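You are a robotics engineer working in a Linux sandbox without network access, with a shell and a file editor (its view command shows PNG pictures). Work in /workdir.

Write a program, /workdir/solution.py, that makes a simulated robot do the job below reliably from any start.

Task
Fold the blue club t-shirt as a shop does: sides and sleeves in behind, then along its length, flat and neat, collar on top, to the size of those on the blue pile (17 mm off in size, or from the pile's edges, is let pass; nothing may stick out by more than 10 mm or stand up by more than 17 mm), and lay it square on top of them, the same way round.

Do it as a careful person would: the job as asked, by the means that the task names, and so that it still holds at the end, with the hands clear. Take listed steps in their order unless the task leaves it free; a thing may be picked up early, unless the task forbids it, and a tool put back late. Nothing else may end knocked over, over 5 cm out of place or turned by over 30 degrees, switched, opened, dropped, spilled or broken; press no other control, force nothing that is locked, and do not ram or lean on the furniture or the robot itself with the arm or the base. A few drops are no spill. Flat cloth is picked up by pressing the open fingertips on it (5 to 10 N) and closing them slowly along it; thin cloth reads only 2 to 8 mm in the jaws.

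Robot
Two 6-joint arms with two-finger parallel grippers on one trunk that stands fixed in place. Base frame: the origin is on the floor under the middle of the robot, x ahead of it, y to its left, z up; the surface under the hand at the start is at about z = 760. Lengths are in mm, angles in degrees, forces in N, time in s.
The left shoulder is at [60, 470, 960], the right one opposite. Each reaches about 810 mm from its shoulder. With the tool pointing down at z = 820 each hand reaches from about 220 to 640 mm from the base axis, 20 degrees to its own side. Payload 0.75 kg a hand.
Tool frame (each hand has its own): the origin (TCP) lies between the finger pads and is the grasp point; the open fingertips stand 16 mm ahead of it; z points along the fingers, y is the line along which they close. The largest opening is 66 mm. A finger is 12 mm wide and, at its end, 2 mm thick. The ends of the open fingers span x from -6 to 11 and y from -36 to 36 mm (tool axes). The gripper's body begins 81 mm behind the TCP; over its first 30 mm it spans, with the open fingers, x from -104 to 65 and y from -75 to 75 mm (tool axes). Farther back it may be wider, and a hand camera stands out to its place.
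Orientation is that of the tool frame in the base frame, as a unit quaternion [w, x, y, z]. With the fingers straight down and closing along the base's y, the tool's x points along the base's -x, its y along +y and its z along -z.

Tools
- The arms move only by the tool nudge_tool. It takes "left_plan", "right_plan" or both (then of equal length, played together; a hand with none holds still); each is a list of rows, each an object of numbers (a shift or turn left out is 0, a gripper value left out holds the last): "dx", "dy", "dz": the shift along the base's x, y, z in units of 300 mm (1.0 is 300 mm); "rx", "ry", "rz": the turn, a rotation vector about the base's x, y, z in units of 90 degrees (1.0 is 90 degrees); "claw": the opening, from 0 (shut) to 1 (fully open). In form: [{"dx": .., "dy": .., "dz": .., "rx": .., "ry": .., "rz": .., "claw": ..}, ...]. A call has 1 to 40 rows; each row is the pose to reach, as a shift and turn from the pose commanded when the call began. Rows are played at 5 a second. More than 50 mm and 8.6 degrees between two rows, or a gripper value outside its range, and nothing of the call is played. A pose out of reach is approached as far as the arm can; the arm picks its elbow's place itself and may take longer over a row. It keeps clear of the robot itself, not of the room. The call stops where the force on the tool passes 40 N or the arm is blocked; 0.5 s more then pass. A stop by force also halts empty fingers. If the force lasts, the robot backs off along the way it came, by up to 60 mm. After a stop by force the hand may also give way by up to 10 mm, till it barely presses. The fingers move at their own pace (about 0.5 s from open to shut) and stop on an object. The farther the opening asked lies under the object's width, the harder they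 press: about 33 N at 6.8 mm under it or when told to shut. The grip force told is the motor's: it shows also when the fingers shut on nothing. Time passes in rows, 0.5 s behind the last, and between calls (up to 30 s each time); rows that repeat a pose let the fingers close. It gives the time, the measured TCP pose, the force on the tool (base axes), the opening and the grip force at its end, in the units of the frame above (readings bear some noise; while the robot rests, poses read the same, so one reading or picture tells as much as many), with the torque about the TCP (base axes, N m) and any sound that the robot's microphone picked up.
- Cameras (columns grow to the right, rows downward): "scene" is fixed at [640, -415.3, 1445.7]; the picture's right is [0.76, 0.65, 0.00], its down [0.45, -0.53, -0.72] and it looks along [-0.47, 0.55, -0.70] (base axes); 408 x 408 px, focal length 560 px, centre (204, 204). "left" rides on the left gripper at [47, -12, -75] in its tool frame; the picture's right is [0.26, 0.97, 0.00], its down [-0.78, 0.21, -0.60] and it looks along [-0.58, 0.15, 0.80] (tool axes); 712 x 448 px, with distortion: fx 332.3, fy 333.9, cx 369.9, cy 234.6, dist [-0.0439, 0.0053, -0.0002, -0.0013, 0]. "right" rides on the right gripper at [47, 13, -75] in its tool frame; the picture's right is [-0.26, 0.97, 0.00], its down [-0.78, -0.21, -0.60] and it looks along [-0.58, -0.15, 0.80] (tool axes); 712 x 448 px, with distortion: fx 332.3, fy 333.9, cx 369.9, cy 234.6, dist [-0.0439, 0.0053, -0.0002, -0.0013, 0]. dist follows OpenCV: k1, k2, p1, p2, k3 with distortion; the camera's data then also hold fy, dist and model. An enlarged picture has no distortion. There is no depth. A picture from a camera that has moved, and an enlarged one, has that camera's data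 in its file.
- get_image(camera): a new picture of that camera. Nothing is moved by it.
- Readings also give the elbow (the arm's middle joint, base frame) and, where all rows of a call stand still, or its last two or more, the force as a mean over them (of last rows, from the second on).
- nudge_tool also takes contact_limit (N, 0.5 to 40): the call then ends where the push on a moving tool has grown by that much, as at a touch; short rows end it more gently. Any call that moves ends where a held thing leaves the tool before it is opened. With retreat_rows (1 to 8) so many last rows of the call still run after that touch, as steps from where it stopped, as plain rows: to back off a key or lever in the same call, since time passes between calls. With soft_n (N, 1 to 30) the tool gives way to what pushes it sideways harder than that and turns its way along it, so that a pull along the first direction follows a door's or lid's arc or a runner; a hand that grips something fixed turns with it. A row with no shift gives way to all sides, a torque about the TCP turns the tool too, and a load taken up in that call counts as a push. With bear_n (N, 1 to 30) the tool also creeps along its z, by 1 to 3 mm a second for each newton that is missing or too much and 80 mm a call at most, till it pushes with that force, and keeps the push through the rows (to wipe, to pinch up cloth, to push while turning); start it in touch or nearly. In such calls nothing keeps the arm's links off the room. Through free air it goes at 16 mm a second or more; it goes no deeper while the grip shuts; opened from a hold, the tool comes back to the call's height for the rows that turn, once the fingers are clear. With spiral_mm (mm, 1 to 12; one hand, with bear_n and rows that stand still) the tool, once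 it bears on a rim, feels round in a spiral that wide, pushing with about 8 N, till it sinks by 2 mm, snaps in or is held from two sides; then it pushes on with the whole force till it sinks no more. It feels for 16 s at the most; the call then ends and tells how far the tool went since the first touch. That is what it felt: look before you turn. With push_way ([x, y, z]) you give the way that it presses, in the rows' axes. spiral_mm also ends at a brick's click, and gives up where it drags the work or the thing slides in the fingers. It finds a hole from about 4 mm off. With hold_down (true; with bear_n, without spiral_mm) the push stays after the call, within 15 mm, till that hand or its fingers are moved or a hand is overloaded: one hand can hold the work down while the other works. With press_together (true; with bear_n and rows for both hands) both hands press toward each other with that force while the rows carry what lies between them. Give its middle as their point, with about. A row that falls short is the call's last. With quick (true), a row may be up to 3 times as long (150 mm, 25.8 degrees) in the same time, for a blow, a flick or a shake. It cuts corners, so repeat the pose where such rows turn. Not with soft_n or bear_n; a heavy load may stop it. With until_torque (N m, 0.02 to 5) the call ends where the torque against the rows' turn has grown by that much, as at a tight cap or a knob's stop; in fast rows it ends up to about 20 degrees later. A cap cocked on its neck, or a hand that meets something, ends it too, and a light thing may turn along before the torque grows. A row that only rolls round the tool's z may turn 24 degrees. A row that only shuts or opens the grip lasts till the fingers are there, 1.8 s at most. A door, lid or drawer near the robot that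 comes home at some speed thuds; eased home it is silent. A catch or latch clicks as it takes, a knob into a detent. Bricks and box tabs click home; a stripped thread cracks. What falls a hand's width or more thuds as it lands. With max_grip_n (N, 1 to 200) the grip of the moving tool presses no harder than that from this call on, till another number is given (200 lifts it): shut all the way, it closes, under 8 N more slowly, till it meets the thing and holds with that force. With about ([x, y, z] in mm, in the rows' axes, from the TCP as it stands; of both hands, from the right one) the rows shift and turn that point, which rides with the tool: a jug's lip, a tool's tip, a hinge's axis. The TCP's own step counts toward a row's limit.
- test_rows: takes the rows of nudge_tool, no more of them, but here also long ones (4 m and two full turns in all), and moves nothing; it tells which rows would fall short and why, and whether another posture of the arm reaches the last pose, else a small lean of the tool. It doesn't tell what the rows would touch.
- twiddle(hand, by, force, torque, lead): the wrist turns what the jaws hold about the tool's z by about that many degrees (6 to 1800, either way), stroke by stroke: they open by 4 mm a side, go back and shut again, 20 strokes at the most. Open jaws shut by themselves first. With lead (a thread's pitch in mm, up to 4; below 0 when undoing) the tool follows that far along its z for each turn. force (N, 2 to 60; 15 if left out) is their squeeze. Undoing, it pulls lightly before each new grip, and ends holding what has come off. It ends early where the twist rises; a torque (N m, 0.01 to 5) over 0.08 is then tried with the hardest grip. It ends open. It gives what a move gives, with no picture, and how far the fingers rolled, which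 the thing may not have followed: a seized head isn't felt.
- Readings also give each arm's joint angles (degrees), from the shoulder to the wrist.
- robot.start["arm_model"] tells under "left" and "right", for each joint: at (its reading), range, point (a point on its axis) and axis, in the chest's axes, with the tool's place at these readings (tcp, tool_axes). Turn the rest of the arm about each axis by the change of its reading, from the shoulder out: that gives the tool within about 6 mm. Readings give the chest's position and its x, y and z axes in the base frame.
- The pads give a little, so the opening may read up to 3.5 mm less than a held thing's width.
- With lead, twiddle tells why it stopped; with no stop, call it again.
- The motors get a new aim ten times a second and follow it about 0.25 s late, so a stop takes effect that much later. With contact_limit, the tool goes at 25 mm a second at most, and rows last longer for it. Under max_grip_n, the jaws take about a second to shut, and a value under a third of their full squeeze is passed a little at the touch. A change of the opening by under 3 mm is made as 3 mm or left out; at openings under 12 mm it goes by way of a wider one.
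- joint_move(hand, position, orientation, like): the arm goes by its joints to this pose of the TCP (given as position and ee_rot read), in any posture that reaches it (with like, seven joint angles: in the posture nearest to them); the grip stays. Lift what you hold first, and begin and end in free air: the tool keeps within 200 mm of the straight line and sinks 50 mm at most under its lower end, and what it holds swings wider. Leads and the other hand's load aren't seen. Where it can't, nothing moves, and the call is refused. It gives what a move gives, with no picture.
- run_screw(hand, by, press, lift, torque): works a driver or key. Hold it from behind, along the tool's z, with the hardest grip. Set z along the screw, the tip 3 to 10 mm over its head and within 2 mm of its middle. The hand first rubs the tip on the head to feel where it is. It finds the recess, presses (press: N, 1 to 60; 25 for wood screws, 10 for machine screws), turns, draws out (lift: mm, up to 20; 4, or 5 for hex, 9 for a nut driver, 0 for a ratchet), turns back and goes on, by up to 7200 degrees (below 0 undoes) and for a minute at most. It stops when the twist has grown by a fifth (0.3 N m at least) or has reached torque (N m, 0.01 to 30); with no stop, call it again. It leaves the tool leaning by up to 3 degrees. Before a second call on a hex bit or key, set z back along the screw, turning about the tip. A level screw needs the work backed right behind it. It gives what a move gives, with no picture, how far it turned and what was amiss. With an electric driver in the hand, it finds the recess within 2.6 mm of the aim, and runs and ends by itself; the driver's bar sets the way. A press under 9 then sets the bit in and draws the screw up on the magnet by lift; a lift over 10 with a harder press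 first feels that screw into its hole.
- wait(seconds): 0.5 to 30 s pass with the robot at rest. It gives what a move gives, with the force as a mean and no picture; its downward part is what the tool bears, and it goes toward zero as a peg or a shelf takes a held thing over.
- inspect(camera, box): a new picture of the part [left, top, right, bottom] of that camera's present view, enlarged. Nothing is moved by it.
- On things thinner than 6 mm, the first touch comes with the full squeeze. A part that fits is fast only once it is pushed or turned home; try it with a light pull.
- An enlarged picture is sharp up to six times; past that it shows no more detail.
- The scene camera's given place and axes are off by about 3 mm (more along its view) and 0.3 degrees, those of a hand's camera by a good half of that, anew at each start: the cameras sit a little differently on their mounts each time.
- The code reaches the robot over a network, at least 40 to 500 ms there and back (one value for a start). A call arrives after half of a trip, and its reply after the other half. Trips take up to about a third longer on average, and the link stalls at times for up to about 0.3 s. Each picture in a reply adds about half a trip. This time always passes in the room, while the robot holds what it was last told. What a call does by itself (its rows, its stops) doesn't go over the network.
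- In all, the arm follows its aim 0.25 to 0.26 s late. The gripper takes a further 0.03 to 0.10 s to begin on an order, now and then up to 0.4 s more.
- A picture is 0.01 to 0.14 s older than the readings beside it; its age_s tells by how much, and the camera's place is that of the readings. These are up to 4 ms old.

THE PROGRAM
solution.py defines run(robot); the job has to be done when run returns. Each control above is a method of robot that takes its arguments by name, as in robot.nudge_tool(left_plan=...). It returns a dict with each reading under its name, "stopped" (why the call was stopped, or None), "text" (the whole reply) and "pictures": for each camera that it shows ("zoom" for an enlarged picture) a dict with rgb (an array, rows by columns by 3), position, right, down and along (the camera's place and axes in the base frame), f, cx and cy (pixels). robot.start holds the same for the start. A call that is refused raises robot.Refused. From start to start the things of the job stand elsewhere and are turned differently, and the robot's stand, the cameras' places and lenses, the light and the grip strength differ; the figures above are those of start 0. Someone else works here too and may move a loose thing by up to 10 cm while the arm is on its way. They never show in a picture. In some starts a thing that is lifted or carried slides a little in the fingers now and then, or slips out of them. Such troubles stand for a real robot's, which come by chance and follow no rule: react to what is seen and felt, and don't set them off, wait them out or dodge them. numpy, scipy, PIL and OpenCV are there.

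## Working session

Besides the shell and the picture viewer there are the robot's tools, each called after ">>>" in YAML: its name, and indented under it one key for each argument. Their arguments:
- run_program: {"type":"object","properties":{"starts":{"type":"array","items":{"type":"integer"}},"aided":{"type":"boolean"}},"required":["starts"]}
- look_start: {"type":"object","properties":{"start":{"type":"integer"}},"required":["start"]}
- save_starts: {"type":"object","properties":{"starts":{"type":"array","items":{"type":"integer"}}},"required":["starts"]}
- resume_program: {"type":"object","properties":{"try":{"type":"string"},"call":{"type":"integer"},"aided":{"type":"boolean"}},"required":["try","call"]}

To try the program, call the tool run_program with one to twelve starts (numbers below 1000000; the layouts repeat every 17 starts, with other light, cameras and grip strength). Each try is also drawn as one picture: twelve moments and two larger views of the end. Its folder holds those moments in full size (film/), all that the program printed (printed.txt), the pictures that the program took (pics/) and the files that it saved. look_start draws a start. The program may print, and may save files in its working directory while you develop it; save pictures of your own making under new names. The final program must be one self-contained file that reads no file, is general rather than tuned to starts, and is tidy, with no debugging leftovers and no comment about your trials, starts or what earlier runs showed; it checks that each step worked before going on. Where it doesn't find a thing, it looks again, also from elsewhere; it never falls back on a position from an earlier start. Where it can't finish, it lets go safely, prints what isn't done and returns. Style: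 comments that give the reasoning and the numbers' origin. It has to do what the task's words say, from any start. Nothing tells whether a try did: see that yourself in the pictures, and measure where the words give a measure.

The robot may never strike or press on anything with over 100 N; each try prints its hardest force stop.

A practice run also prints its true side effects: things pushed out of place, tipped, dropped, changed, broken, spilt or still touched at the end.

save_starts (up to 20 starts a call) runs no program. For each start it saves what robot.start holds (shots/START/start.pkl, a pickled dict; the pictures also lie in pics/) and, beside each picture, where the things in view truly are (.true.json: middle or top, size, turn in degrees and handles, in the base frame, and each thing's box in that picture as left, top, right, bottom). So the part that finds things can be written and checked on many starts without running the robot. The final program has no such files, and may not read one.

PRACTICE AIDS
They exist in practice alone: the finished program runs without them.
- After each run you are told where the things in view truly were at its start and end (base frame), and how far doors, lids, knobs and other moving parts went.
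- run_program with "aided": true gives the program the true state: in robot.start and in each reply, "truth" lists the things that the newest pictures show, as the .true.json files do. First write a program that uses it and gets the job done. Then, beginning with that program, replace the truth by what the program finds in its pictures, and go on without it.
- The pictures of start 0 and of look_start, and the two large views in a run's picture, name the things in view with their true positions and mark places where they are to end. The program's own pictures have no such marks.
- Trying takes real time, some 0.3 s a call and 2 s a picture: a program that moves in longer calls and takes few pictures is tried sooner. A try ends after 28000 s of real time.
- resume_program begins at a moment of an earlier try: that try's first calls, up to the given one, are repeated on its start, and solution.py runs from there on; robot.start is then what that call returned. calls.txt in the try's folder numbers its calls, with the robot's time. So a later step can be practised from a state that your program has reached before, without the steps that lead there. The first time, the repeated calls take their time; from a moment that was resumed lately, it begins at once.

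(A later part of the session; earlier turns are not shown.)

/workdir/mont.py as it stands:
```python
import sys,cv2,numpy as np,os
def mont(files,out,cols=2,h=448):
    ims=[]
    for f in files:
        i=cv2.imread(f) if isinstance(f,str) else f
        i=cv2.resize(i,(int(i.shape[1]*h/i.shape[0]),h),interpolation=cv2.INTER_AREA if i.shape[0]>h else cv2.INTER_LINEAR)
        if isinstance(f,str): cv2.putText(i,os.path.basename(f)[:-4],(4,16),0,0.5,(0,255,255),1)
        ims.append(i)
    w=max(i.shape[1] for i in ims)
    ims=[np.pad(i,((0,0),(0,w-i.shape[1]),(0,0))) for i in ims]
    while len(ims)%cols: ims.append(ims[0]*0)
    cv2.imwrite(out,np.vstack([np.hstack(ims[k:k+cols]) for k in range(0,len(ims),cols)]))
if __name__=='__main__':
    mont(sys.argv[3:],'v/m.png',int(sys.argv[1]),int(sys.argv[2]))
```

```bash
cd /workdir && for s in 5 3; do echo == $s; sed -n '/^state packet/,$p' runs/032_start$s/log.txt | cut -c1-330; done
```

```text
== 5
state packet after call 95
DBG packet [372.3 -78. ] -90 width [194.5 190.  193.  193.5 191.5 187. ] fold [-109.5 -111.5 -114.5 -113.   -99.5] collar [119.  123.  114.5 111.5 107.5 107.  107.  108.5 110.  114.5 122.5 127.5 119. ]
   #96 t=229.8 real=4 n=15  l:[474.3, 405.9, 1136.1] w=64.3 F=[-10.4, 2.5, -7.8] 
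   #98 t=233.7 real=3 n=13  l:[446.6, 460.1, 1137.7] w=64.3 F=[-9.9, -1.4, -7.8] 
DBG pile score 0.64
DBG pile [490.4 452.    4.4] [(array([492., 453.]), 4.0, 0, 791.0), (array([504., 459.]), 1.0, 0, 770.0)]
   #100 t=238.6 real=4 n=10  l:[470.0, 581.0, 829.2] w=64.3 F=[2.7, 0.9, 2.4] 
DBG low True [478.  581.2 815.7] -0.7009836762856441
   #102 t=240.2 real=1 n=2  l:[469.5, 580.0, 800.6] w=64.3 F=[1.9, 1.0, 2.7] 
DBG low True [476.9 581.2 787.1] -0.3705182097362191
   #104 t=242.2 real=1 n=2  l:[469.2, 578.5, 778.4] w=64.0 F=[-18.7, -3.0, 18.6] 
   #105 t=244.6 real=2 n=9  l:[497.0, 524.0, 776.3] w=65.9 F=[-8.9, 10.1, 12.5] 
DBG low False [502.8 525.8 762.5] -0.22692909222879268
   #107 t=247.7 real=5 n=11  l:[519.7, 431.7, 777.2] w=65.3 F=[-8.3, 16.1, 18.0] 
TROUBLE in push a move has failed: the left arm fell short
   #108 t=249.1 real=1 n=4  l:[511.1, 418.8, 879.6] w=65.9 F=[-1.2, 0.2, -5.2] 
TROUBLE a move has failed: the left arm fell short
   #109 t=252.1 real=2 n=1  l:[511.6, 419.9, 881.6] w=38.9 F=[3.1, -0.9, -4.0] r:[357.4, -438.9, 1231.8] w=38.9 F=[-1.3, -0.2, -1.9] 
   #110 t=253.3 real=1 n=3  l:[517.6, 420.1, 977.8] w=38.9 F=[-1.7, -0.6, -4.5] r:[357.7, -433.7, 1329.1] w=38.9 F=[-5.9, -1.9, -12.0] 
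   #111 t=255.8 real=2 n=9  l:[334.7, 193.1, 1203.0] w=65.9 F=[-7.8, 9.4, -11.1] r:[354.7, -440.5, 1222.6] w=65.9 F=[7.0, 2.5, 8.5] 
trouble truth [[351.0, -166.0, 768.0], [423.0, -154.0, 778.0], [350.0, -84.0, 778.0], [354.0, -136.0, 769.0], [375.0, -193.0, 762.0]] top 804.0 open 0.29
== 3
state packet after call 120
DBG packet [394.8 -93.9] -84 width [177.5 178.  177.5 179.  183.5 180.5] fold [-107.  -108.5 -122.  -107.  -103.5] collar [104.5 110.5 110.  108.  110.  108.5 108.  109.  110.  114.  118.  125.5 117.5]
   #121 t=269.9 real=3 n=13  l:[438.4, 380.7, 1138.3] w=65.9 F=[1.7, 0.4, 4.3] 
   #123 t=273.5 real=2 n=11  l:[426.4, 401.4, 1135.3] w=65.9 F=[12.7, -2.2, 7.2] 
DBG pile score 0.77
DBG pile [448.2 413.7  -1.5] [(array([452., 416.]), -2.0, 0, 791.0), (array([462., 417.]), -4.0, 0, 770.0)]
   #125 t=278.7 real=3 n=9  l:[443.8, 548.5, 836.3] w=65.9 F=[1.6, 0.6, 3.0] 
DBG low True [439.9 544.5 819. ] 0.19466526519856425
   #127 t=280.3 real=1 n=1  l:[450.2, 550.2, 803.6] w=65.9 F=[-8.1, -2.7, 1.3] 
DBG low True [446.  545.7 786.2] 0.4485503974110952
   #129 t=281.9 real=1 n=2  l:[457.9, 544.4, 782.2] w=65.9 F=[-8.4, -2.3, 2.0] 
   #130 t=284.4 real=3 n=9  l:[457.1, 482.6, 783.1] w=65.9 F=[-2.2, 3.6, 1.6] 
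DBG low False [453.4 479.1 765.3] 0.08887053181439679
   #132 t=286.0 real=2 n=4  l:[459.9, 518.1, 905.6] w=65.9 F=[-0.5, 0.2, -5.6] 
DBG pushed 270.0 40.0 -4.8 [445.5 373.8  -6.3]
   #133 t=290.1 real=2 n=17  l:[438.2, 342.6, 1134.9] w=65.9 F=[-12.8, 4.1, -7.4] 
   #135 t=293.9 real=2 n=11  l:[415.8, 377.5, 1134.3] w=65.9 F=[11.6, -3.3, 6.2] 
DBG pile score 0.76
DBG pile [442.4 374.6  -6.4] [(array([446., 376.]), -7.0, 0, 791.0), (array([456., 373.]), -9.0, 0, 770.0)]
   #137 t=298.9 real=3 n=9  l:[455.5, 510.0, 833.2] w=65.9 F=[2.6, -0.4, 4.1] 
DBG low True [451.4 505.8 815.8] 0.06980887340848412
   #139 t=300.5 real=1 n=1  l:[461.3, 511.2, 803.5] w=65.9 F=[-2.0, -1.1, 1.7] 
DBG low True [457.2 506.7 786.2] 0.37067985694772243
   #141 t=302.1 real=1 n=2  l:[457.1, 503.9, 780.4] w=65.9 F=[-8.0, -1.0, 3.9] 
   #142 t=304.5 real=2 n=9  l:[451.7, 426.8, 783.3] w=65.9 F=[7.3, 5.0, -0.2] 
DBG low False [447.7 423.3 765.6] 0.1937189745990026
   #144 t=307.0 real=3 n=8  l:[448.3, 355.6, 783.8] w=65.9 F=[-5.6, 5.4, 4.5] 
DBG low False [444.6 352.6 766. ] 0.28312095309034496
   #146 t=309.6 real=3 n=9  l:[440.8, 277.0, 783.1] w=65.9 F=[-5.8, 7.9, 6.2] 
DBG low False [437.2 273.8 765.1] 0.3695236607426661
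   #148 t=311.3 real=1 n=4  l:[442.1, 310.3, 902.1] w=65.9 F=[-1.0, 0.5, -4.7] 
DBG pushed 270.0 200.0 0.0 [420.1 175.8  -6.4]
   #149 t=314.8 real=2 n=14  l:[366.4, 151.1, 1128.7] w=65.9 F=[-10.4, 11.0, -8.9] 
   #151 t=318.4 real=2 n=11  l:[391.6, 211.9, 1130.5] w=65.9 F=[13.0, -9.7, 8.3] 
DBG pile score 0.77
DBG pile [425.7 171.4  -6.8] [(array([430., 171.]), -7.0, 0, 791.0), (array([439., 169.]), -9.0, 0, 770.0)]
   #153 t=321.8 real=2 n=4  l:[372.4, 194.4, 1199.8] w=65.9 F=[2.0, -1.1, -1.9] r:[399.9, -438.1, 1224.0] w=63.6 F=[9.6, 1.8, 9.3] 
ready truth [[408.0, -106.0, 780.0], [449.0, -137.0, 770.0], [369.0, -117.0, 783.0], [424.0, -135.0, 774.0], [413.0, -200.0, 762.0]] top 805.0 open 0.28
state ready after call 155
DBG packet [394.5 -93.3] -84 width [176.5 179.  177.5 179.  183.5 180.5] fold [-109.5 -111.  -122.5 -111.5 -103. ] collar [104.5 111.  110.5 108.5 110.  109.  109.  110.  111.  113.5 118.  126.  118. ]
   #156 t=328.2 real=3 n=14  l:[331.4, -159.9, 830.8] w=65.9 F=[-3.8, 15.0, 3.9] r:[471.8, -179.1, 858.4] w=63.6 F=[-8.6, -5.7, 0.4] 
   #159 t=331.6 real=5 n=2  l:[336.6, -163.7, 785.9] w=47.0 F=[-1.9, 4.9, 3.3] r:[476.5, -177.9, 809.3] w=47.6 F=[-3.1, -1.0, 2.8] 
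   #160 t=332.6 real=5 n=2  l:[336.3, -164.5, 781.7] w=47.0 F=[-3.5, 15.1, 5.6] r:[474.7, -179.3, 795.1] w=47.6 F=[-8.7, -5.7, 1.9] 
   #161 t=333.6 real=7 n=2  l:[337.3, -165.9, 776.7] w=47.5 F=[-3.5, 14.8, 12.2] r:[479.2, -176.3, 782.3] w=47.2 F=[-10.7, -7.6, 9.3] 
   #162 t=337.0 real=29 n=1 {'max_grip_n': 3} l:[342.5, -164.8, 775.9] w=17.9 F=[-0.2, 7.6, 8.8] r:[479.7, -171.3, 781.3] w=8.3 F=[-3.7, -1.3, 4.9] 
DBG pinch {'left': (array([6.8, 0.4, 9.1]), 17.9, -34, 52), 'right': (array([1.9, 5.6, 2.7]), 8.3, 6, 0)}
DBG flip hold [190.3 198.7] [-61.2  70.5] length 235.8846153846154 free [171.3 179.7]
   #163 t=341.3 real=32 n=18  l:[316.7, -16.1, 999.5] w=5.3 F=[5.7, -15.5, 1.0] r:[459.5, -6.4, 1015.3] w=2.2 F=[14.0, 16.1, 4.9] 
   #164 t=345.9 real=34 n=19  l:[312.4, 246.3, 1011.0] w=4.2 F=[-8.2, 3.0, -3.9] r:[299.5, 108.6, 1004.1] w=2.2 F=[5.9, 12.1, 1.8] 
hang own [[391, 48, 776], [345, 79, 781], [371, 119, 885], [352, 167, 922], [279, 187, 981]] top 1009.0 w [4.2, 2.2]
   #166 t=350.9 real=41 n=20  l:[481.6, 229.5, 842.0] w=4.2 F=[-10.2, 4.2, 0.8] r:[485.1, 75.8, 830.8] w=2.2 F=[-12.7, -10.1, 3.9] 
   #167 t=351.9 real=11 n=2  l:[486.9, 231.3, 838.8] w=4.2 F=[-11.1, 4.6, 2.2] r:[483.0, 80.8, 836.5] w=2.2 F=[-1.3, -1.8, -3.0] 
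DBG lowered {'left': (array([ 0.8,  2. , -0.9]), 4.2, -136, 0), 'right': (array([-1.3,  1.1, -1.7]), 2.2, -85, 52)}
   #170 t=354.8 real=18 n=1  l:[489.6, 232.8, 838.9] w=12.9 F=[-9.5, 4.4, 0.4] r:[483.5, 81.2, 838.3] w=13.3 F=[-2.7, -2.9, -2.3] 
   #171 t=356.4 real=14 n=5  l:[534.2, 230.3, 844.2] w=45.6 F=[-12.8, 4.2, 1.0] r:[525.7, 75.6, 846.9] w=46.3 F=[3.7, 3.1, 0.6] 
   #172 t=357.7 real=9 n=3  l:[532.1, 227.2, 932.6] w=45.6 F=[0.3, 0.1, -5.4] r:[527.4, 69.4, 922.9] w=46.3 F=[0.8, -0.8, -4.9] 
   #173 t=361.4 real=5 n=14  r:[383.0, -293.8, 1187.1] w=65.9 F=[9.9, 6.2, 8.3] 
   #174 t=365.5 real=4 n=17  l:[376.8, 160.1, 1121.6] w=63.7 F=[-11.4, 10.6, -8.6] 
   #176 t=367.1 real=1 n=1  l:[341.6, 164.2, 1114.3] w=63.7 F=[7.5, -8.2, 5.5] 
   #178 t=372.2 real=4 n=17  l:[462.1, 434.4, 858.5] w=63.7 F=[-7.6, -2.0, 1.6] 
   #180 t=374.1 real=2 n=3  l:[460.0, 429.4, 960.6] w=63.7 F=[-0.6, -0.6, -5.3] 
stacked pile [(array([430., 171.]), -8.0, 0, 791.0), (array([439., 169.]), -9.0, 0, 770.0)] seen [425.7 171.4  -6.8]
stacked corners [[-125.0, -59.0], [-75.0, -137.0], [104.0, -49.0], [73.0, 106.0]] neck [90.7  1.6] top 869.0
   #181 t=377.7 real=5 n=12  l:[406.9, 44.4, 832.8] w=63.7 F=[1.5, -1.4, 2.6] 
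DBG low True [406.5  43.5 816.4] 0.7467544190540415
   #183 t=379.1 real=15 n=1  l:[409.7, 42.0, 803.7] w=63.7 F=[-4.0, 4.7, 3.3] 
DBG low True [409.   41.  787.5] 0.863340835526305
   #185 t=380.7 real=22 n=2  l:[411.2, 41.5, 790.7] w=64.1 F=[-9.0, 9.4, 12.7] 
   #186 t=388.4 real=112 n=34  l:[419.0, 136.4, 781.4] w=65.7 F=[-7.8, 2.3, 13.3] 
DBG low False [418.  134.2 765.3] 2.1786707151890345
   #188 t=391.1 real=20 n=9  l:[433.6, 216.3, 778.6] w=65.9 F=[4.0, -12.5, 9.6] 
DBG low False [434.2 213.3 763. ] -0.2796043698875957
   #190 t=393.0 real=10 n=5  l:[430.4, 180.8, 895.9] w=65.9 F=[0.0, 1.1, -5.9] 
DBG pushed 90.0 150.0 0.0 [443.5 320.3  -6.8]
   #191 t=395.6 real=3 n=10  l:[435.8, 291.0, 1137.9] w=65.9 F=[-12.8, 5.0, -8.6] 
   #193 t=399.5 real=2 n=11  l:[413.6, 329.8, 1135.0] w=65.9 F=[11.1, -4.8, 6.3] 
DBG pile score 0.73
DBG pile [425.4 321.5  -5.3] [(array([422., 329.]), -4.0, 0, 791.0), (array([443., 309.]), -8.0, 0, 770.0)]
   #195 t=406.6 real=5 n=22  l:[407.7, 194.4, 830.7] w=65.9 F=[1.7, -0.6, 2.3] 
DBG low True [405.7 192.1 815.3] 1.858081859544084
   #197 t=408.2 real=7 n=1  l:[409.1, 194.4, 799.6] w=65.9 F=[2.3, -1.1, 4.5] 
DBG low False [408.2 192.  783.9] 1.3570329167712758
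   #199 t=409.7 real=9 n=2  l:[416.5, 194.5, 785.3] w=65.2 F=[-10.5, 7.6, 11.5] 
   #200 t=411.7 real=28 n=7  l:[422.7, 253.8, 781.3] w=65.9 F=[6.0, -8.5, 0.1] 
DBG low False [423.1 250.8 765.6] -0.21233462493343536
   #202 t=414.0 real=21 n=7  l:[429.6, 312.1, 780.7] w=65.9 F=[6.6, -8.4, 2.9] 
DBG low False [430.3 309.5 765.2] -0.2000215768006416
   #204 t=415.7 real=9 n=4  l:[427.0, 275.7, 900.8] w=65.9 F=[-1.2, 1.1, -4.7] 
DBG pushed 90.0 90.0 5.3999999999999995 [429.4 411.4   0.1]
   #205 t=418.2 real=2 n=9  l:[442.5, 390.9, 1136.3] w=65.9 F=[-12.1, 0.9, -8.9] 
   #207 t=421.9 real=2 n=11  l:[410.9, 398.6, 1135.9] w=65.9 F=[11.0, -3.1, 6.4] 
DBG pile score 0.75
DBG pile [425.4 413.7  -1.8] [(array([419., 423.]), 2.0, 0, 791.0), (array([444., 408.]), -2.0, 0, 770.0)]
   #209 t=424.9 real=1 n=1  r:[382.2, -296.8, 1186.9] w=65.9 F=[8.6, 3.6, 6.6] 
   #210 t=427.5 real=1 n=10  l:[431.9, 394.2, 1123.0] w=65.9 F=[12.0, -2.0, 6.9] 
   #212 t=429.5 real=1 n=3  l:[357.5, 365.1, 1111.7] w=65.9 F=[7.5, -1.2, 4.0] 
home pile [(array([419., 423.]), 2.0, 0, 791.0), (array([444., 408.]), -2.0, 0, 770.0)] seen [425.4 413.7  -1.8]
home corners [[-186.0, -208.0], [-42.0, -358.0], [60.0, -226.0], [-54.0, -95.0]] neck [-112.8 -136.1] top 825.0
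```

```bash
cd /workdir && python3 crop.py strip 032 0 260 -450 50 1.2 3 1 2 3 8 9 12 5 7 15 16; cp v/m.png v/a.png; python3 crop.py packet 032 0 270 -240 80 1.4 4 2 3 8 12 5 7 15 16; cp v/m.png v/b.png
```

```text
(no output)
```

View /workdir/v/a.png

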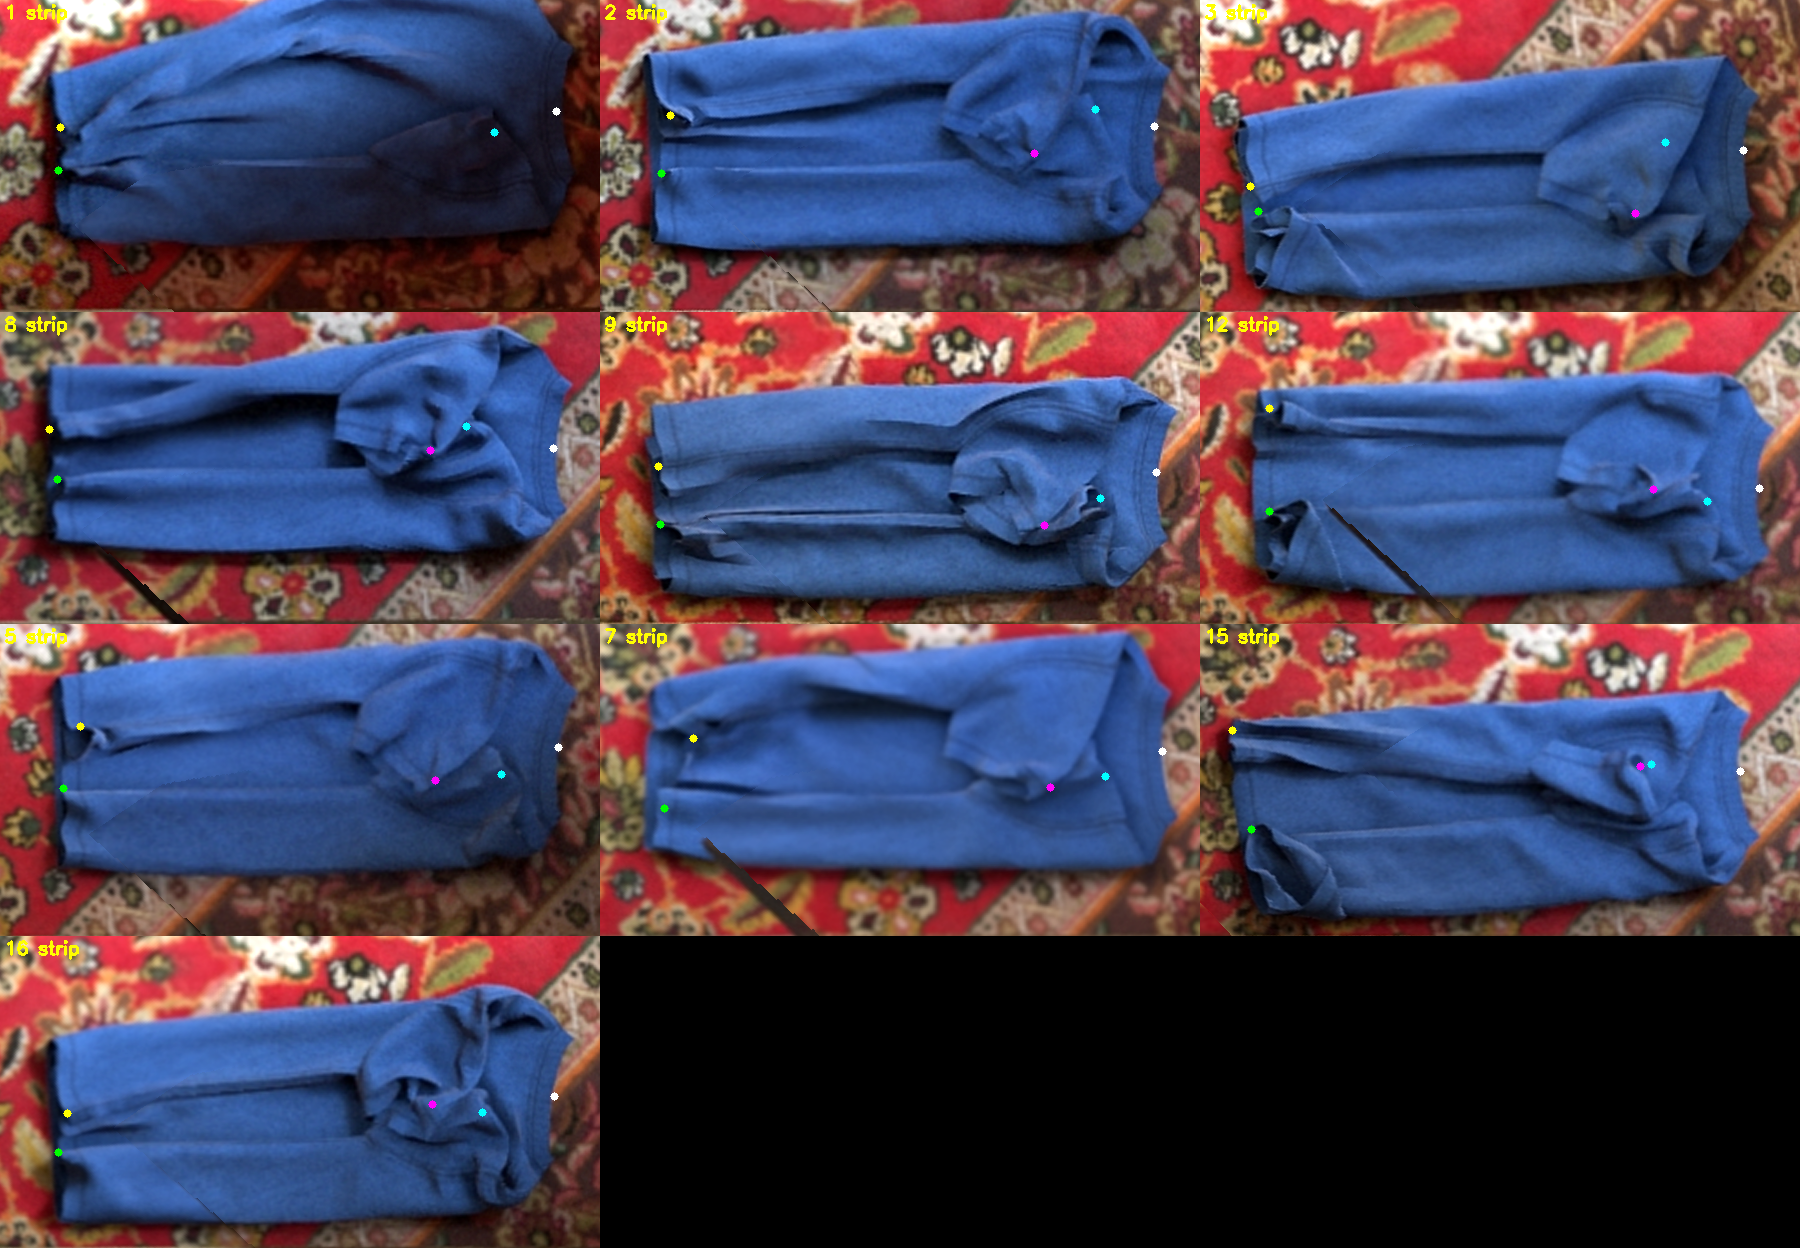

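View /workdir/v/b.png

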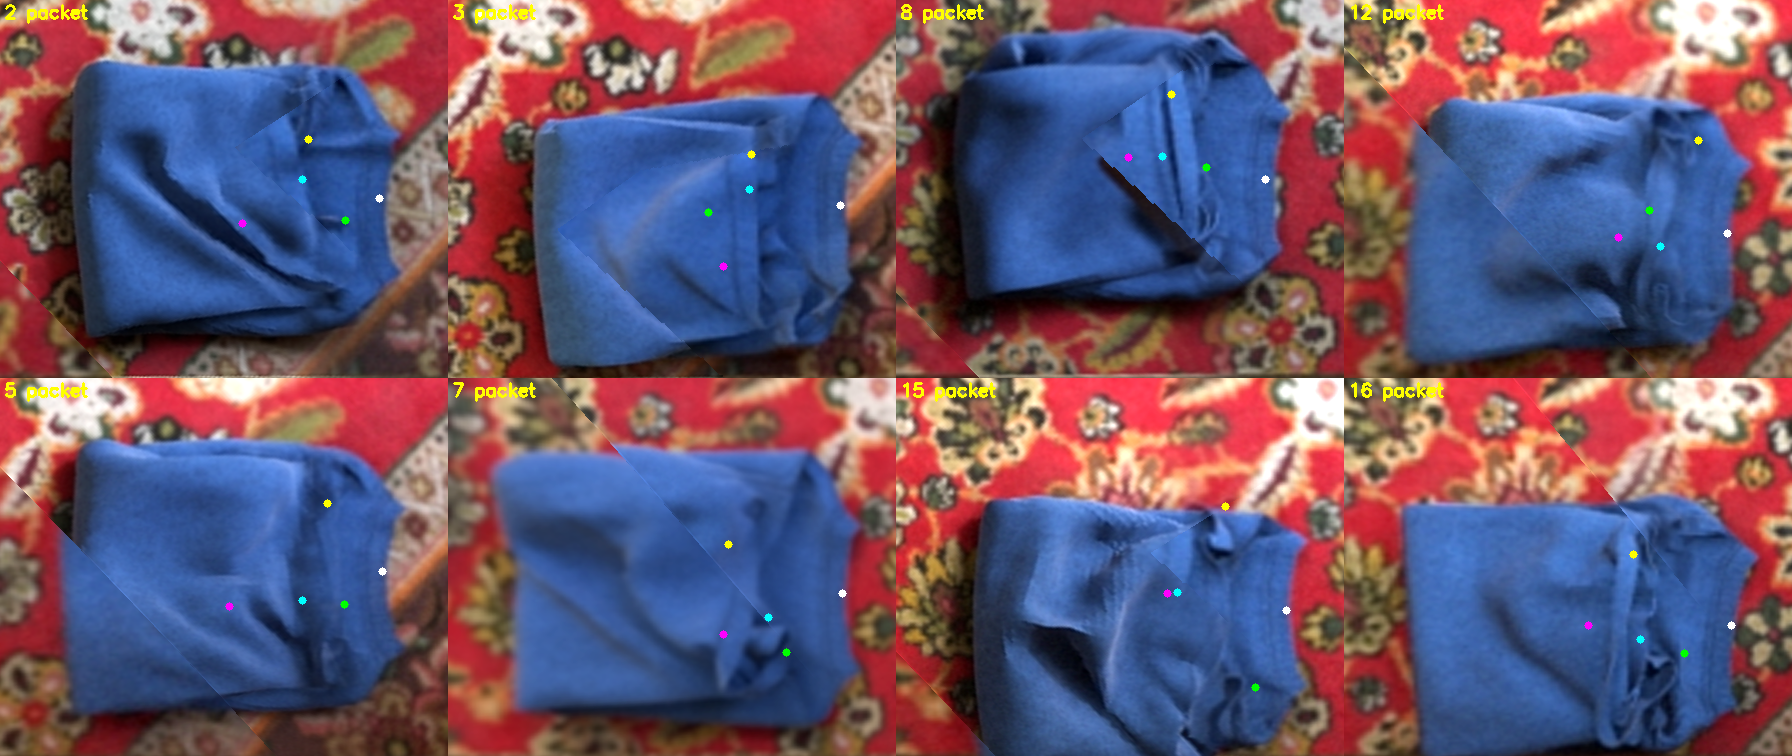

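```bash
cd /workdir && ls runs/032_start*/z_hang.png runs/032_start*/stacked*.png; python3 mont.py 4 420 runs/032_start*/z_hang.png runs/032_start*/stacked*.png; for s in 7 8 12 16; do echo == $s; sed -n '/^state ready/,$p' runs/032_start$s/log.txt | head -30 | cut -c1-330; done
```

```text
runs/032_start16/z_hang.png
runs/032_start3/stacked.png
runs/032_start3/stacked_side.png
runs/032_start3/z_hang.png
runs/032_start7/z_hang.png
runs/032_start8/stacked.png
runs/032_start8/stacked_side.png
runs/032_start8/z_hang.png
== 7
state ready after call 184
DBG packet [364.8 -88.6] -92 width [187.  189.  188.5 193.  192.  194.5] fold [-106.5 -121.  -119.  -117.5 -112.5] collar [120.  122.5 117.5 117.  114.  110.5 109.  109.5 111.5 115.  117.  119.5 110.5]
   #185 t=479.1 real=5 n=16  l:[285.7, -163.3, 840.8] w=63.9 F=[-1.7, 13.4, 2.6] r:[426.3, -168.3, 854.6] w=63.9 F=[-7.1, -7.5, 0.7] 
   #188 t=483.0 real=4 n=2  l:[290.3, -164.1, 790.5] w=47.7 F=[-1.8, 10.5, 3.1] r:[428.2, -173.2, 804.4] w=45.9 F=[0.5, 0.4, 2.7] 
   #189 t=484.2 real=6 n=2  l:[291.4, -165.1, 787.9] w=47.7 F=[-2.8, 14.6, 4.6] r:[430.6, -180.2, 795.2] w=45.9 F=[1.3, 1.9, 2.5] 
   #190 t=485.2 real=5 n=2  l:[293.3, -167.5, 786.6] w=47.7 F=[-1.9, 14.4, 7.2] r:[430.4, -180.8, 783.3] w=45.9 F=[-7.6, -5.6, 3.2] left hand out of reach, approached as far as the arm can: row 1 (row 1: the arm would meet the robot's body; short by 8.0 mm and 0.0 degrees) [80.9, 65.8, 0.0, 48.6, -62.1, 47.3, 86.6] [37.9, 39.0, 
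   #191 t=489.0 real=20 n=1 {'max_grip_n': 7} l:[293.5, -167.7, 785.1] w=0.0 F=[0.1, 7.7, 4.5] r:[433.3, -180.3, 782.3] w=0.0 F=[-2.5, -1.3, 1.5] 
DBG pinch {'left': (array([ 3.1, -0.3, 16.4]), 0.0, -22, 44), 'right': (array([0.4, 0.1, 3.1]), 0.0, -2, 0)}
   #192 t=490.4 real=6 n=1  l:[293.7, -167.9, 785.3] w=45.6 F=[0.0, 1.6, 4.4] r:[434.0, -180.1, 782.7] w=46.5 F=[-1.1, -0.3, 2.2] 
   #193 t=492.0 real=6 n=3  l:[293.2, -166.6, 862.7] w=45.6 F=[1.4, -0.4, -5.1] r:[432.8, -175.0, 877.7] w=46.5 F=[0.1, 0.0, -4.8] 
   #194 t=495.9 real=4 n=15  l:[335.1, 190.9, 1200.0] w=64.8 F=[-9.6, 7.8, -9.7] r:[353.3, -430.3, 1225.6] w=63.5 F=[-1.2, -0.4, -4.8] 
DBG packet [365.4 -79.8] -92 width [185.5 188.5 189.5 191.5 191.5 195. ] fold [ -99.  -113.  -111.5 -110.  -105. ] collar [129.  131.  126.5 126.  122.5 122.  122.  121.5 119.5 122.  125.  127.5 118. ]
   #197 t=503.9 real=3 n=17  l:[287.2, -165.0, 839.2] w=64.8 F=[-2.1, 17.9, 2.6] r:[429.1, -175.5, 856.2] w=63.5 F=[-8.2, -6.7, 0.8] 
   #200 t=507.7 real=4 n=2  l:[290.1, -164.0, 789.8] w=49.6 F=[-1.2, 8.1, 3.6] r:[429.5, -177.6, 803.1] w=47.4 F=[0.2, 0.6, 3.1] 
   #201 t=509.0 real=6 n=2  l:[291.7, -167.4, 784.5] w=46.8 F=[-2.7, 17.9, 4.4] r:[428.6, -180.2, 793.7] w=47.4 F=[-8.3, -5.6, 1.6] 
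   #202 t=510.8 real=10 n=2  l:[291.4, -169.5, 780.1] w=46.8 F=[1.4, -4.9, 4.5] r:[434.2, -177.8, 780.2] w=46.8 F=[-8.7, -7.0, 7.6] left hand out of reach, approached as far as the arm can: row 2 (row 2: joint 2 at its end (1 is at the shoulder); short by 9.0 mm and 0.0 degrees) [80.9, 70.1, 0.0, 38.5, -52.3, 53.6, 79.8] [37.9, 
   #203 t=516.6 real=34 n=1 {'max_grip_n': 7} l:[290.7, -169.0, 776.7] w=0.0 F=[0.3, -0.4, 3.7] r:[435.9, -175.7, 779.2] w=4.0 F=[1.4, 1.4, 7.1] 
DBG pinch {'left': (array([ 0.3, -0.5,  8.1]), 0.0, -22, 44), 'right': (array([ 2.6,  3. , -0.1]), 4.0, -2, 0)}
   #204 t=517.8 real=7 n=1  l:[288.3, -170.3, 777.4] w=45.3 F=[-0.8, 4.3, 4.7] r:[437.3, -181.8, 779.2] w=45.3 F=[-5.3, -5.8, 8.6] 
   #205 t=519.2 real=7 n=3  l:[287.3, -170.0, 855.8] w=45.6 F=[1.0, -12.7, -3.9] r:[439.2, -181.0, 869.4] w=45.9 F=[-0.5, -0.9, -4.4] 
   #206 t=523.3 real=3 n=15  l:[331.0, 189.9, 1199.6] w=66.0 F=[-9.1, 7.0, -10.2] r:[353.0, -434.7, 1223.1] w=64.8 F=[-2.5, 0.8, -6.0] left hand out of reach, approached as far as the arm can: row 15 (row 15: joint 5 at its end (1 is at the shoulder); short by 4.0 mm and 1.0 degrees) [39.8, 17.4, 0.0, 39.0, 14.8, 125.3, -6.5] [1
DBG packet [367.6 -80.4] -91 width [185.5 192.  191.5 190.  192.  193. ] fold [-102.  -112.  -111.  -107.5 -103.5] collar [118.5 120.5 116.  114.5 112.5 111.  107.5 107.5 108.5 110.  114.  117.5 105.5]
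   #209 t=530.7 real=3 n=16  l:[284.5, -154.9, 832.5] w=66.0 F=[-1.9, 14.2, 2.6] r:[431.3, -167.1, 853.8] w=64.8 F=[-7.5, -7.0, 0.5] 
   #212 t=534.7 real=5 n=2  l:[292.4, -155.1, 784.5] w=48.0 F=[-1.3, 5.7, 4.1] r:[430.9, -170.2, 797.6] w=45.9 F=[-1.2, -0.4, 2.6] 
   #213 t=535.9 real=7 n=2  l:[294.1, -159.0, 783.4] w=45.3 F=[-4.2, 17.2, 5.2] r:[432.8, -170.3, 792.0] w=45.9 F=[-7.3, -5.5, 2.9] 
   #214 t=537.1 real=9 n=2  l:[296.8, -164.5, 779.4] w=45.6 F=[-4.5, 15.6, 12.9] r:[439.5, -164.9, 782.0] w=45.3 F=[-10.9, -8.9, 13.5] 
   #215 t=541.4 real=39 n=1 {'max_grip_n': 7} l:[307.8, -160.6, 780.0] w=6.8 F=[-1.4, 7.8, 12.5] r:[440.3, -159.0, 781.9] w=3.4 F=[-2.5, 1.2, 7.3] 
DBG pinch {'left': (array([13. , -1. , 11.2]), 6.8, -21, 36), 'right': (array([3.2, 8.7, 2.5]), 3.4, -1, 0)}
DBG flip hold [201.4 182.5] [-55.  71.] length 229.34615384615384 free [182.4 163.5]
   #216 t=546.2 real=20 n=19  l:[303.4, 3.6, 1015.9] w=2.5 F=[4.4, -12.3, 0.6] r:[444.7, -7.3, 1000.0] w=3.4 F=[3.3, 0.6, -3.4] 
== 8
state ready after call 182
DBG packet [393.6 -68.4] -89 width [178.  188.5 189.5 196.  193.  187. ] fold [-110.  -109.5 -106.5 -110.   -98.5] collar [122.  120.5 120.5 122.5 119.5 117.  116.5 119.5 121.5 126.5 129.  122.5 115.5]
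   #183 t=474.1 real=3 n=16  l:[314.5, -156.1, 837.9] w=66.0 F=[-2.5, 14.1, 3.6] r:[461.4, -161.0, 849.0] w=66.0 F=[-8.6, -7.6, 1.5] 
   #186 t=478.8 real=6 n=2  l:[309.6, -156.0, 789.1] w=45.1 F=[-1.2, 12.3, 4.2] r:[459.6, -161.9, 800.9] w=45.0 F=[-6.1, -3.2, 2.3] 
   #187 t=480.0 real=7 n=2  l:[309.5, -159.8, 790.1] w=45.1 F=[-2.9, 15.1, 4.4] r:[462.5, -161.0, 794.1] w=45.0 F=[-9.2, -5.4, 2.9] 
   #188 t=481.3 real=8 n=2  l:[311.6, -165.2, 782.4] w=45.1 F=[-4.8, 13.9, 9.4] r:[466.2, -158.5, 782.1] w=44.5 F=[-10.8, -8.5, 12.5] 
   #189 t=484.6 real=22 n=1 {'max_grip_n': 3} l:[319.5, -163.2, 782.1] w=5.0 F=[0.6, -0.2, 5.2] r:[466.2, -151.1, 782.5] w=22.3 F=[-4.6, -0.8, 9.4] 
DBG pinch {'left': (array([ 7.8, -2.7, 11.2]), 5.0, -29, 52), 'right': (array([2.5, 8.4, 5.6]), 22.3, 1, 0)}
   #190 t=485.9 real=9 n=1  l:[313.4, -166.0, 781.6] w=45.4 F=[-1.7, 11.0, 8.1] r:[468.8, -155.7, 782.0] w=46.2 F=[-2.7, -0.8, 11.0] 
   #191 t=487.4 real=9 n=3  l:[311.4, -161.5, 860.0] w=45.8 F=[0.0, 1.5, -5.4] r:[467.3, -163.0, 864.7] w=46.4 F=[1.4, 0.5, -3.9] 
   #192 t=491.3 real=2 n=14  l:[330.5, 189.7, 1203.5] w=64.6 F=[-8.0, 7.8, -11.2] r:[348.4, -432.1, 1215.9] w=66.0 F=[0.4, 1.4, -3.7] 
DBG packet [394.3 -68.9] -88 width [177.  188.5 190.  197.5 195.  190. ] fold [-108.  -109.5 -107.  -109.   -98.5] collar [120.  116.  113.  115.  115.5 114.  111.5 115.  117.  123.5 128.  116.5 108.5]
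   #195 t=499.1 real=4 n=15  l:[314.7, -156.8, 842.6] w=64.6 F=[-3.4, 15.9, 2.8] r:[462.7, -155.0, 847.7] w=66.0 F=[-9.0, -8.1, 2.1] 
   #198 t=503.6 real=5 n=2  l:[315.1, -158.1, 794.1] w=45.8 F=[-1.4, 3.5, 3.1] r:[464.9, -155.4, 797.5] w=45.1 F=[-5.1, -3.6, 1.6] 
   #199 t=504.9 real=6 n=2  l:[315.3, -157.7, 789.5] w=45.8 F=[-3.7, 14.8, 5.2] r:[466.3, -154.4, 794.2] w=45.1 F=[-8.2, -7.3, 1.9] 
   #200 t=506.2 real=8 n=2  l:[318.9, -164.7, 785.7] w=46.0 F=[-5.9, 15.4, 11.9] r:[469.0, -151.0, 783.1] w=44.7 F=[-11.6, -10.1, 11.2] 
   #201 t=510.8 real=32 n=1 {'max_grip_n': 3} l:[323.4, -164.2, 783.4] w=2.2 F=[-1.4, 10.4, 8.5] r:[467.9, -140.1, 783.3] w=11.2 F=[1.7, 2.9, 7.3] 
DBG pinch {'left': (array([ 6.8, -4.4, 10.2]), 2.2, -33, 44), 'right': (array([ 1. , 12.4,  6.2]), 11.2, 2, 0)}
DBG flip hold [205.5 177.6] [-61.3  69.5] length 235.46153846153845 free [186.5 158.6]
   #202 t=515.4 real=26 n=18  l:[315.0, 6.8, 1025.0] w=1.9 F=[2.6, -13.7, 1.3] r:[463.2, 1.9, 995.1] w=4.3 F=[11.8, 13.0, 2.9] 
   #203 t=520.0 real=16 n=18  l:[294.4, 250.2, 1025.4] w=1.9 F=[-6.9, 3.5, -4.0] r:[294.4, 103.8, 981.1] w=4.3 F=[-1.1, -4.1, 0.8] 
hang own [[236, 158, 798], [265, 107, 927], [220, 249, 693], [254, 183, 890], [281, 280, 942]] top 1011.0 w [1.9, 4.3]
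   #205 t=525.6 real=25 n=20  l:[475.6, 238.3, 843.8] w=1.9 F=[-10.1, 5.9, 1.2] r:[456.2, 86.6, 827.9] w=4.5 F=[-13.2, -12.3, 2.5] 
   #206 t=527.0 real=9 n=2  l:[486.4, 236.5, 833.0] w=1.9 F=[-11.3, 4.8, 1.3] r:[454.5, 89.2, 828.6] w=4.3 F=[9.3, 8.2, -0.7] 
DBG lowered {'left': (array([ 3.6, -2.3, -6. ]), 1.9, -128, 0), 'right': (array([-0.2, -0.5, -7.6]), 4.3, -82, 48)}
   #209 t=530.2 real=11 n=1  l:[489.6, 237.0, 832.4] w=46.0 F=[-7.2, 2.9, 0.6] r:[453.0, 89.2, 829.6] w=46.4 F=[-9.1, -9.7, 0.5] 
   #210 t=531.7 real=7 n=3  l:[489.6, 234.8, 923.3] w=46.0 F=[-0.3, -0.7, -4.4] r:[454.7, 86.3, 909.4] w=46.4 F=[-0.1, -0.5, -3.4] 
   #211 t=535.4 real=3 n=14  r:[380.8, -296.4, 1185.2] w=66.0 F=[5.2, 4.3, 2.6] 
   #212 t=539.7 real=2 n=17  l:[376.8, 164.7, 1123.2] w=65.0 F=[-10.9, 11.4, -8.8] 
   #214 t=542.2 real=1 n=2  l:[329.8, 173.5, 1113.8] w=65.0 F=[7.7, -8.2, 5.0] 
== 12
state ready after call 138
DBG packet [404.4 -85.8] -87 width [184.  179.5 178.  181.5 178.  173.5] fold [-107.5 -107.5 -107.5 -106.  -103. ] collar [105.5 104.5 106.5 108.  106.  106.5 108.5 115.  115.5 119.  117.5 110.5 106.5]
   #139 t=358.1 real=3 n=15  l:[330.5, -161.7, 841.7] w=65.8 F=[-3.0, 14.5, 3.4] r:[472.1, -174.4, 844.1] w=64.8 F=[-9.4, -7.2, 1.0] 
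   #142 t=362.1 real=3 n=2  l:[329.9, -159.9, 792.1] w=52.8 F=[-3.0, 14.1, 4.2] r:[473.0, -173.2, 796.2] w=51.8 F=[-7.9, -5.6, 1.9] 
   #143 t=363.4 real=9 n=2  l:[333.6, -167.8, 789.0] w=46.8 F=[-3.4, 14.1, 6.1] r:[476.4, -170.9, 793.2] w=45.8 F=[-10.5, -6.7, 2.1] 
   #144 t=364.8 real=13 n=2  l:[336.0, -173.8, 783.2] w=47.5 F=[-5.2, 17.3, 10.4] r:[479.3, -168.7, 784.0] w=45.1 F=[-12.3, -7.8, 11.7] 
   #145 t=368.5 real=42 n=1 {'max_grip_n': 3} l:[343.5, -172.0, 782.8] w=13.4 F=[-1.5, 4.7, 7.2] r:[478.9, -158.5, 783.6] w=12.5 F=[-2.2, 2.3, 8.1] 
DBG pinch {'left': (array([11.1, -5.1, 10.8]), 13.4, -32, 48), 'right': (array([ 1.7, 11.6,  8.5]), 12.5, 3, 0)}
DBG flip hold [196.2 179.1] [-57.2  67.8] length 225.73076923076923 free [177.2 160.1]
   #146 t=370.8 real=21 n=17  l:[345.1, -141.4, 840.4] w=0.0 F=[1.0, 0.1, 0.8] r:[476.3, -133.0, 839.8] w=5.0 F=[6.4, 5.3, 0.4] stopped in row 5 (left hand): the held thing left the tool; the commanded pose is now the measured one
TROUBLE a move has failed: stopped in row 5 (left hand): the held thing left the tool; the commanded pose is now the measured one
   #147 t=373.9 real=28 n=11  r:[442.5, -134.9, 810.4] w=5.0 F=[1.5, 1.4, 3.8] 
   #148 t=375.2 real=15 n=1  l:[344.9, -141.2, 840.1] w=40.1 F=[-2.7, 9.5, -0.4] r:[442.1, -134.7, 808.6] w=39.8 F=[-0.8, -0.2, 2.6] 
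   #149 t=378.0 real=26 n=9  l:[338.5, -148.2, 923.0] w=40.1 F=[0.2, 0.7, -5.7] r:[440.3, -133.2, 893.8] w=40.1 F=[-0.9, -0.9, -3.9] 
   #150 t=381.3 real=8 n=11  l:[379.7, 191.5, 1205.8] w=64.1 F=[-8.5, 7.1, -10.2] r:[406.9, -444.1, 1218.8] w=64.1 F=[-9.5, -1.4, -10.9] 
trouble truth [[443.0, -202.0, 795.0], [428.0, -153.0, 793.0], [438.0, -172.0, 780.0], [471.0, -180.0, 765.0], [505.0, -212.0, 762.0]] top 836.0 open 0.21
state trouble after call 152
== 16
state ready after call 128
DBG packet [383. -80.] -88 width [184.5 183.  181.  176.5 178.  181. ] fold [-106.5 -105.5 -106.  -105.  -102.5] collar [116.5 117.  113.5 113.  113.5 118.  117.  118.5 121.5 125.5 130.5 129.5 119. ]
   #129 t=343.4 real=3 n=15  l:[316.9, -147.5, 843.8] w=66.0 F=[-2.6, 14.4, 4.2] r:[453.9, -154.8, 852.4] w=65.6 F=[-8.3, -7.4, 1.7] 
   #132 t=347.7 real=4 n=3  l:[316.4, -149.1, 795.7] w=51.2 F=[-3.4, 15.4, 3.8] r:[454.6, -158.6, 800.3] w=49.6 F=[-0.8, -0.7, 4.7] 
   #133 t=349.1 real=8 n=2  l:[318.2, -152.7, 790.2] w=45.2 F=[-3.3, 16.0, 4.5] r:[460.2, -166.1, 797.2] w=46.4 F=[-5.2, -3.4, 2.6] 
   #134 t=350.9 real=13 n=2  l:[320.9, -157.3, 781.3] w=45.2 F=[-2.6, 13.5, 9.5] r:[465.3, -164.9, 783.2] w=45.6 F=[-7.0, -2.7, 9.7] 
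   #135 t=355.1 real=39 n=1 {'max_grip_n': 7} l:[329.3, -155.4, 781.0] w=4.4 F=[0.2, 1.5, 5.5] r:[465.3, -161.3, 783.1] w=9.2 F=[0.2, 1.6, 8.6] 
DBG pinch {'left': (array([10.2, -2.7,  9.3]), 4.4, -23, 40), 'right': (array([4.6, 5.8, 5.9]), 9.2, 2, 0)}
DBG flip hold [193.2 191.9] [-57.4  72.8] length 235.96153846153845 free [174.2 172.9]
   #136 t=359.8 real=47 n=18  l:[317.8, 3.1, 1011.8] w=2.8 F=[3.9, -12.2, -1.1] r:[458.0, 9.7, 1013.9] w=2.8 F=[13.8, 14.4, 3.3] 
   #137 t=365.3 real=54 n=22  l:[360.7, 316.3, 1021.2] w=2.8 F=[-7.7, 3.6, -3.1] r:[300.0, 200.1, 995.9] w=2.8 F=[-1.3, -6.6, 0.7] 
hang own [[311, 320, 969], [320, 234, 937], [348, 273, 885], [258, 283, 819], [255, 238, 926]] top 1020.0 w [2.8, 2.8]
   #139 t=367.8 real=13 n=25  l:[357.5, 314.9, 1023.6] w=2.8 F=[-10.0, 4.1, -2.1] r:[309.3, 203.4, 973.1] w=2.8 F=[7.2, 16.6, -0.8] left hand out of reach, approached as far as the arm can: row 3 (row 3: joint 5 at its end (1 is at the shoulder); short by 4.0 mm and 8.0 degrees) [24.4, 23.8, 0.0, 74.5, 6.5, 125.2, -109.1] [70.7,
TROUBLE a move has failed: the right arm fell short
DBG close -6.8046111195562275 [460.4 -27.2 795. ] [ 421.6 -132.8  795. ]
DBG close -3.887965669841492 [460.4 -27.2 795. ] [ 421.6 -132.8  795. ]
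   #140 t=373.6 real=43 n=23  l:[463.1, -12.3, 806.9] w=2.8 F=[-9.4, 7.5, 3.8] r:[418.4, -131.5, 836.0] w=2.8 F=[0.8, 0.6, 2.4] 
   #141 t=375.8 real=15 n=1  l:[463.7, -11.0, 805.6] w=39.6 F=[-6.4, 4.1, 0.2] r:[418.3, -131.9, 835.3] w=40.0 F=[-2.1, 1.0, 1.2] 
   #142 t=377.6 real=10 n=4  l:[462.4, -6.9, 880.5] w=39.6 F=[1.5, 0.3, -5.0] r:[411.6, -128.3, 947.3] w=40.0 F=[-0.8, 0.8, -4.3] 
   #143 t=380.8 real=7 n=11  l:[375.9, 197.7, 1199.5] w=65.6 F=[-8.6, 6.8, -9.5] r:[399.4, -435.4, 1231.6] w=66.0 F=[-6.6, -0.8, -9.1] 
trouble truth [[446.0, -72.0, 806.0], [379.0, -134.0, 801.0], [368.0, -159.0, 788.0], [320.0, -136.0, 784.0], [415.0, -210.0, 818.0]] top 847.0 open 0.24
state trouble after call 145
```

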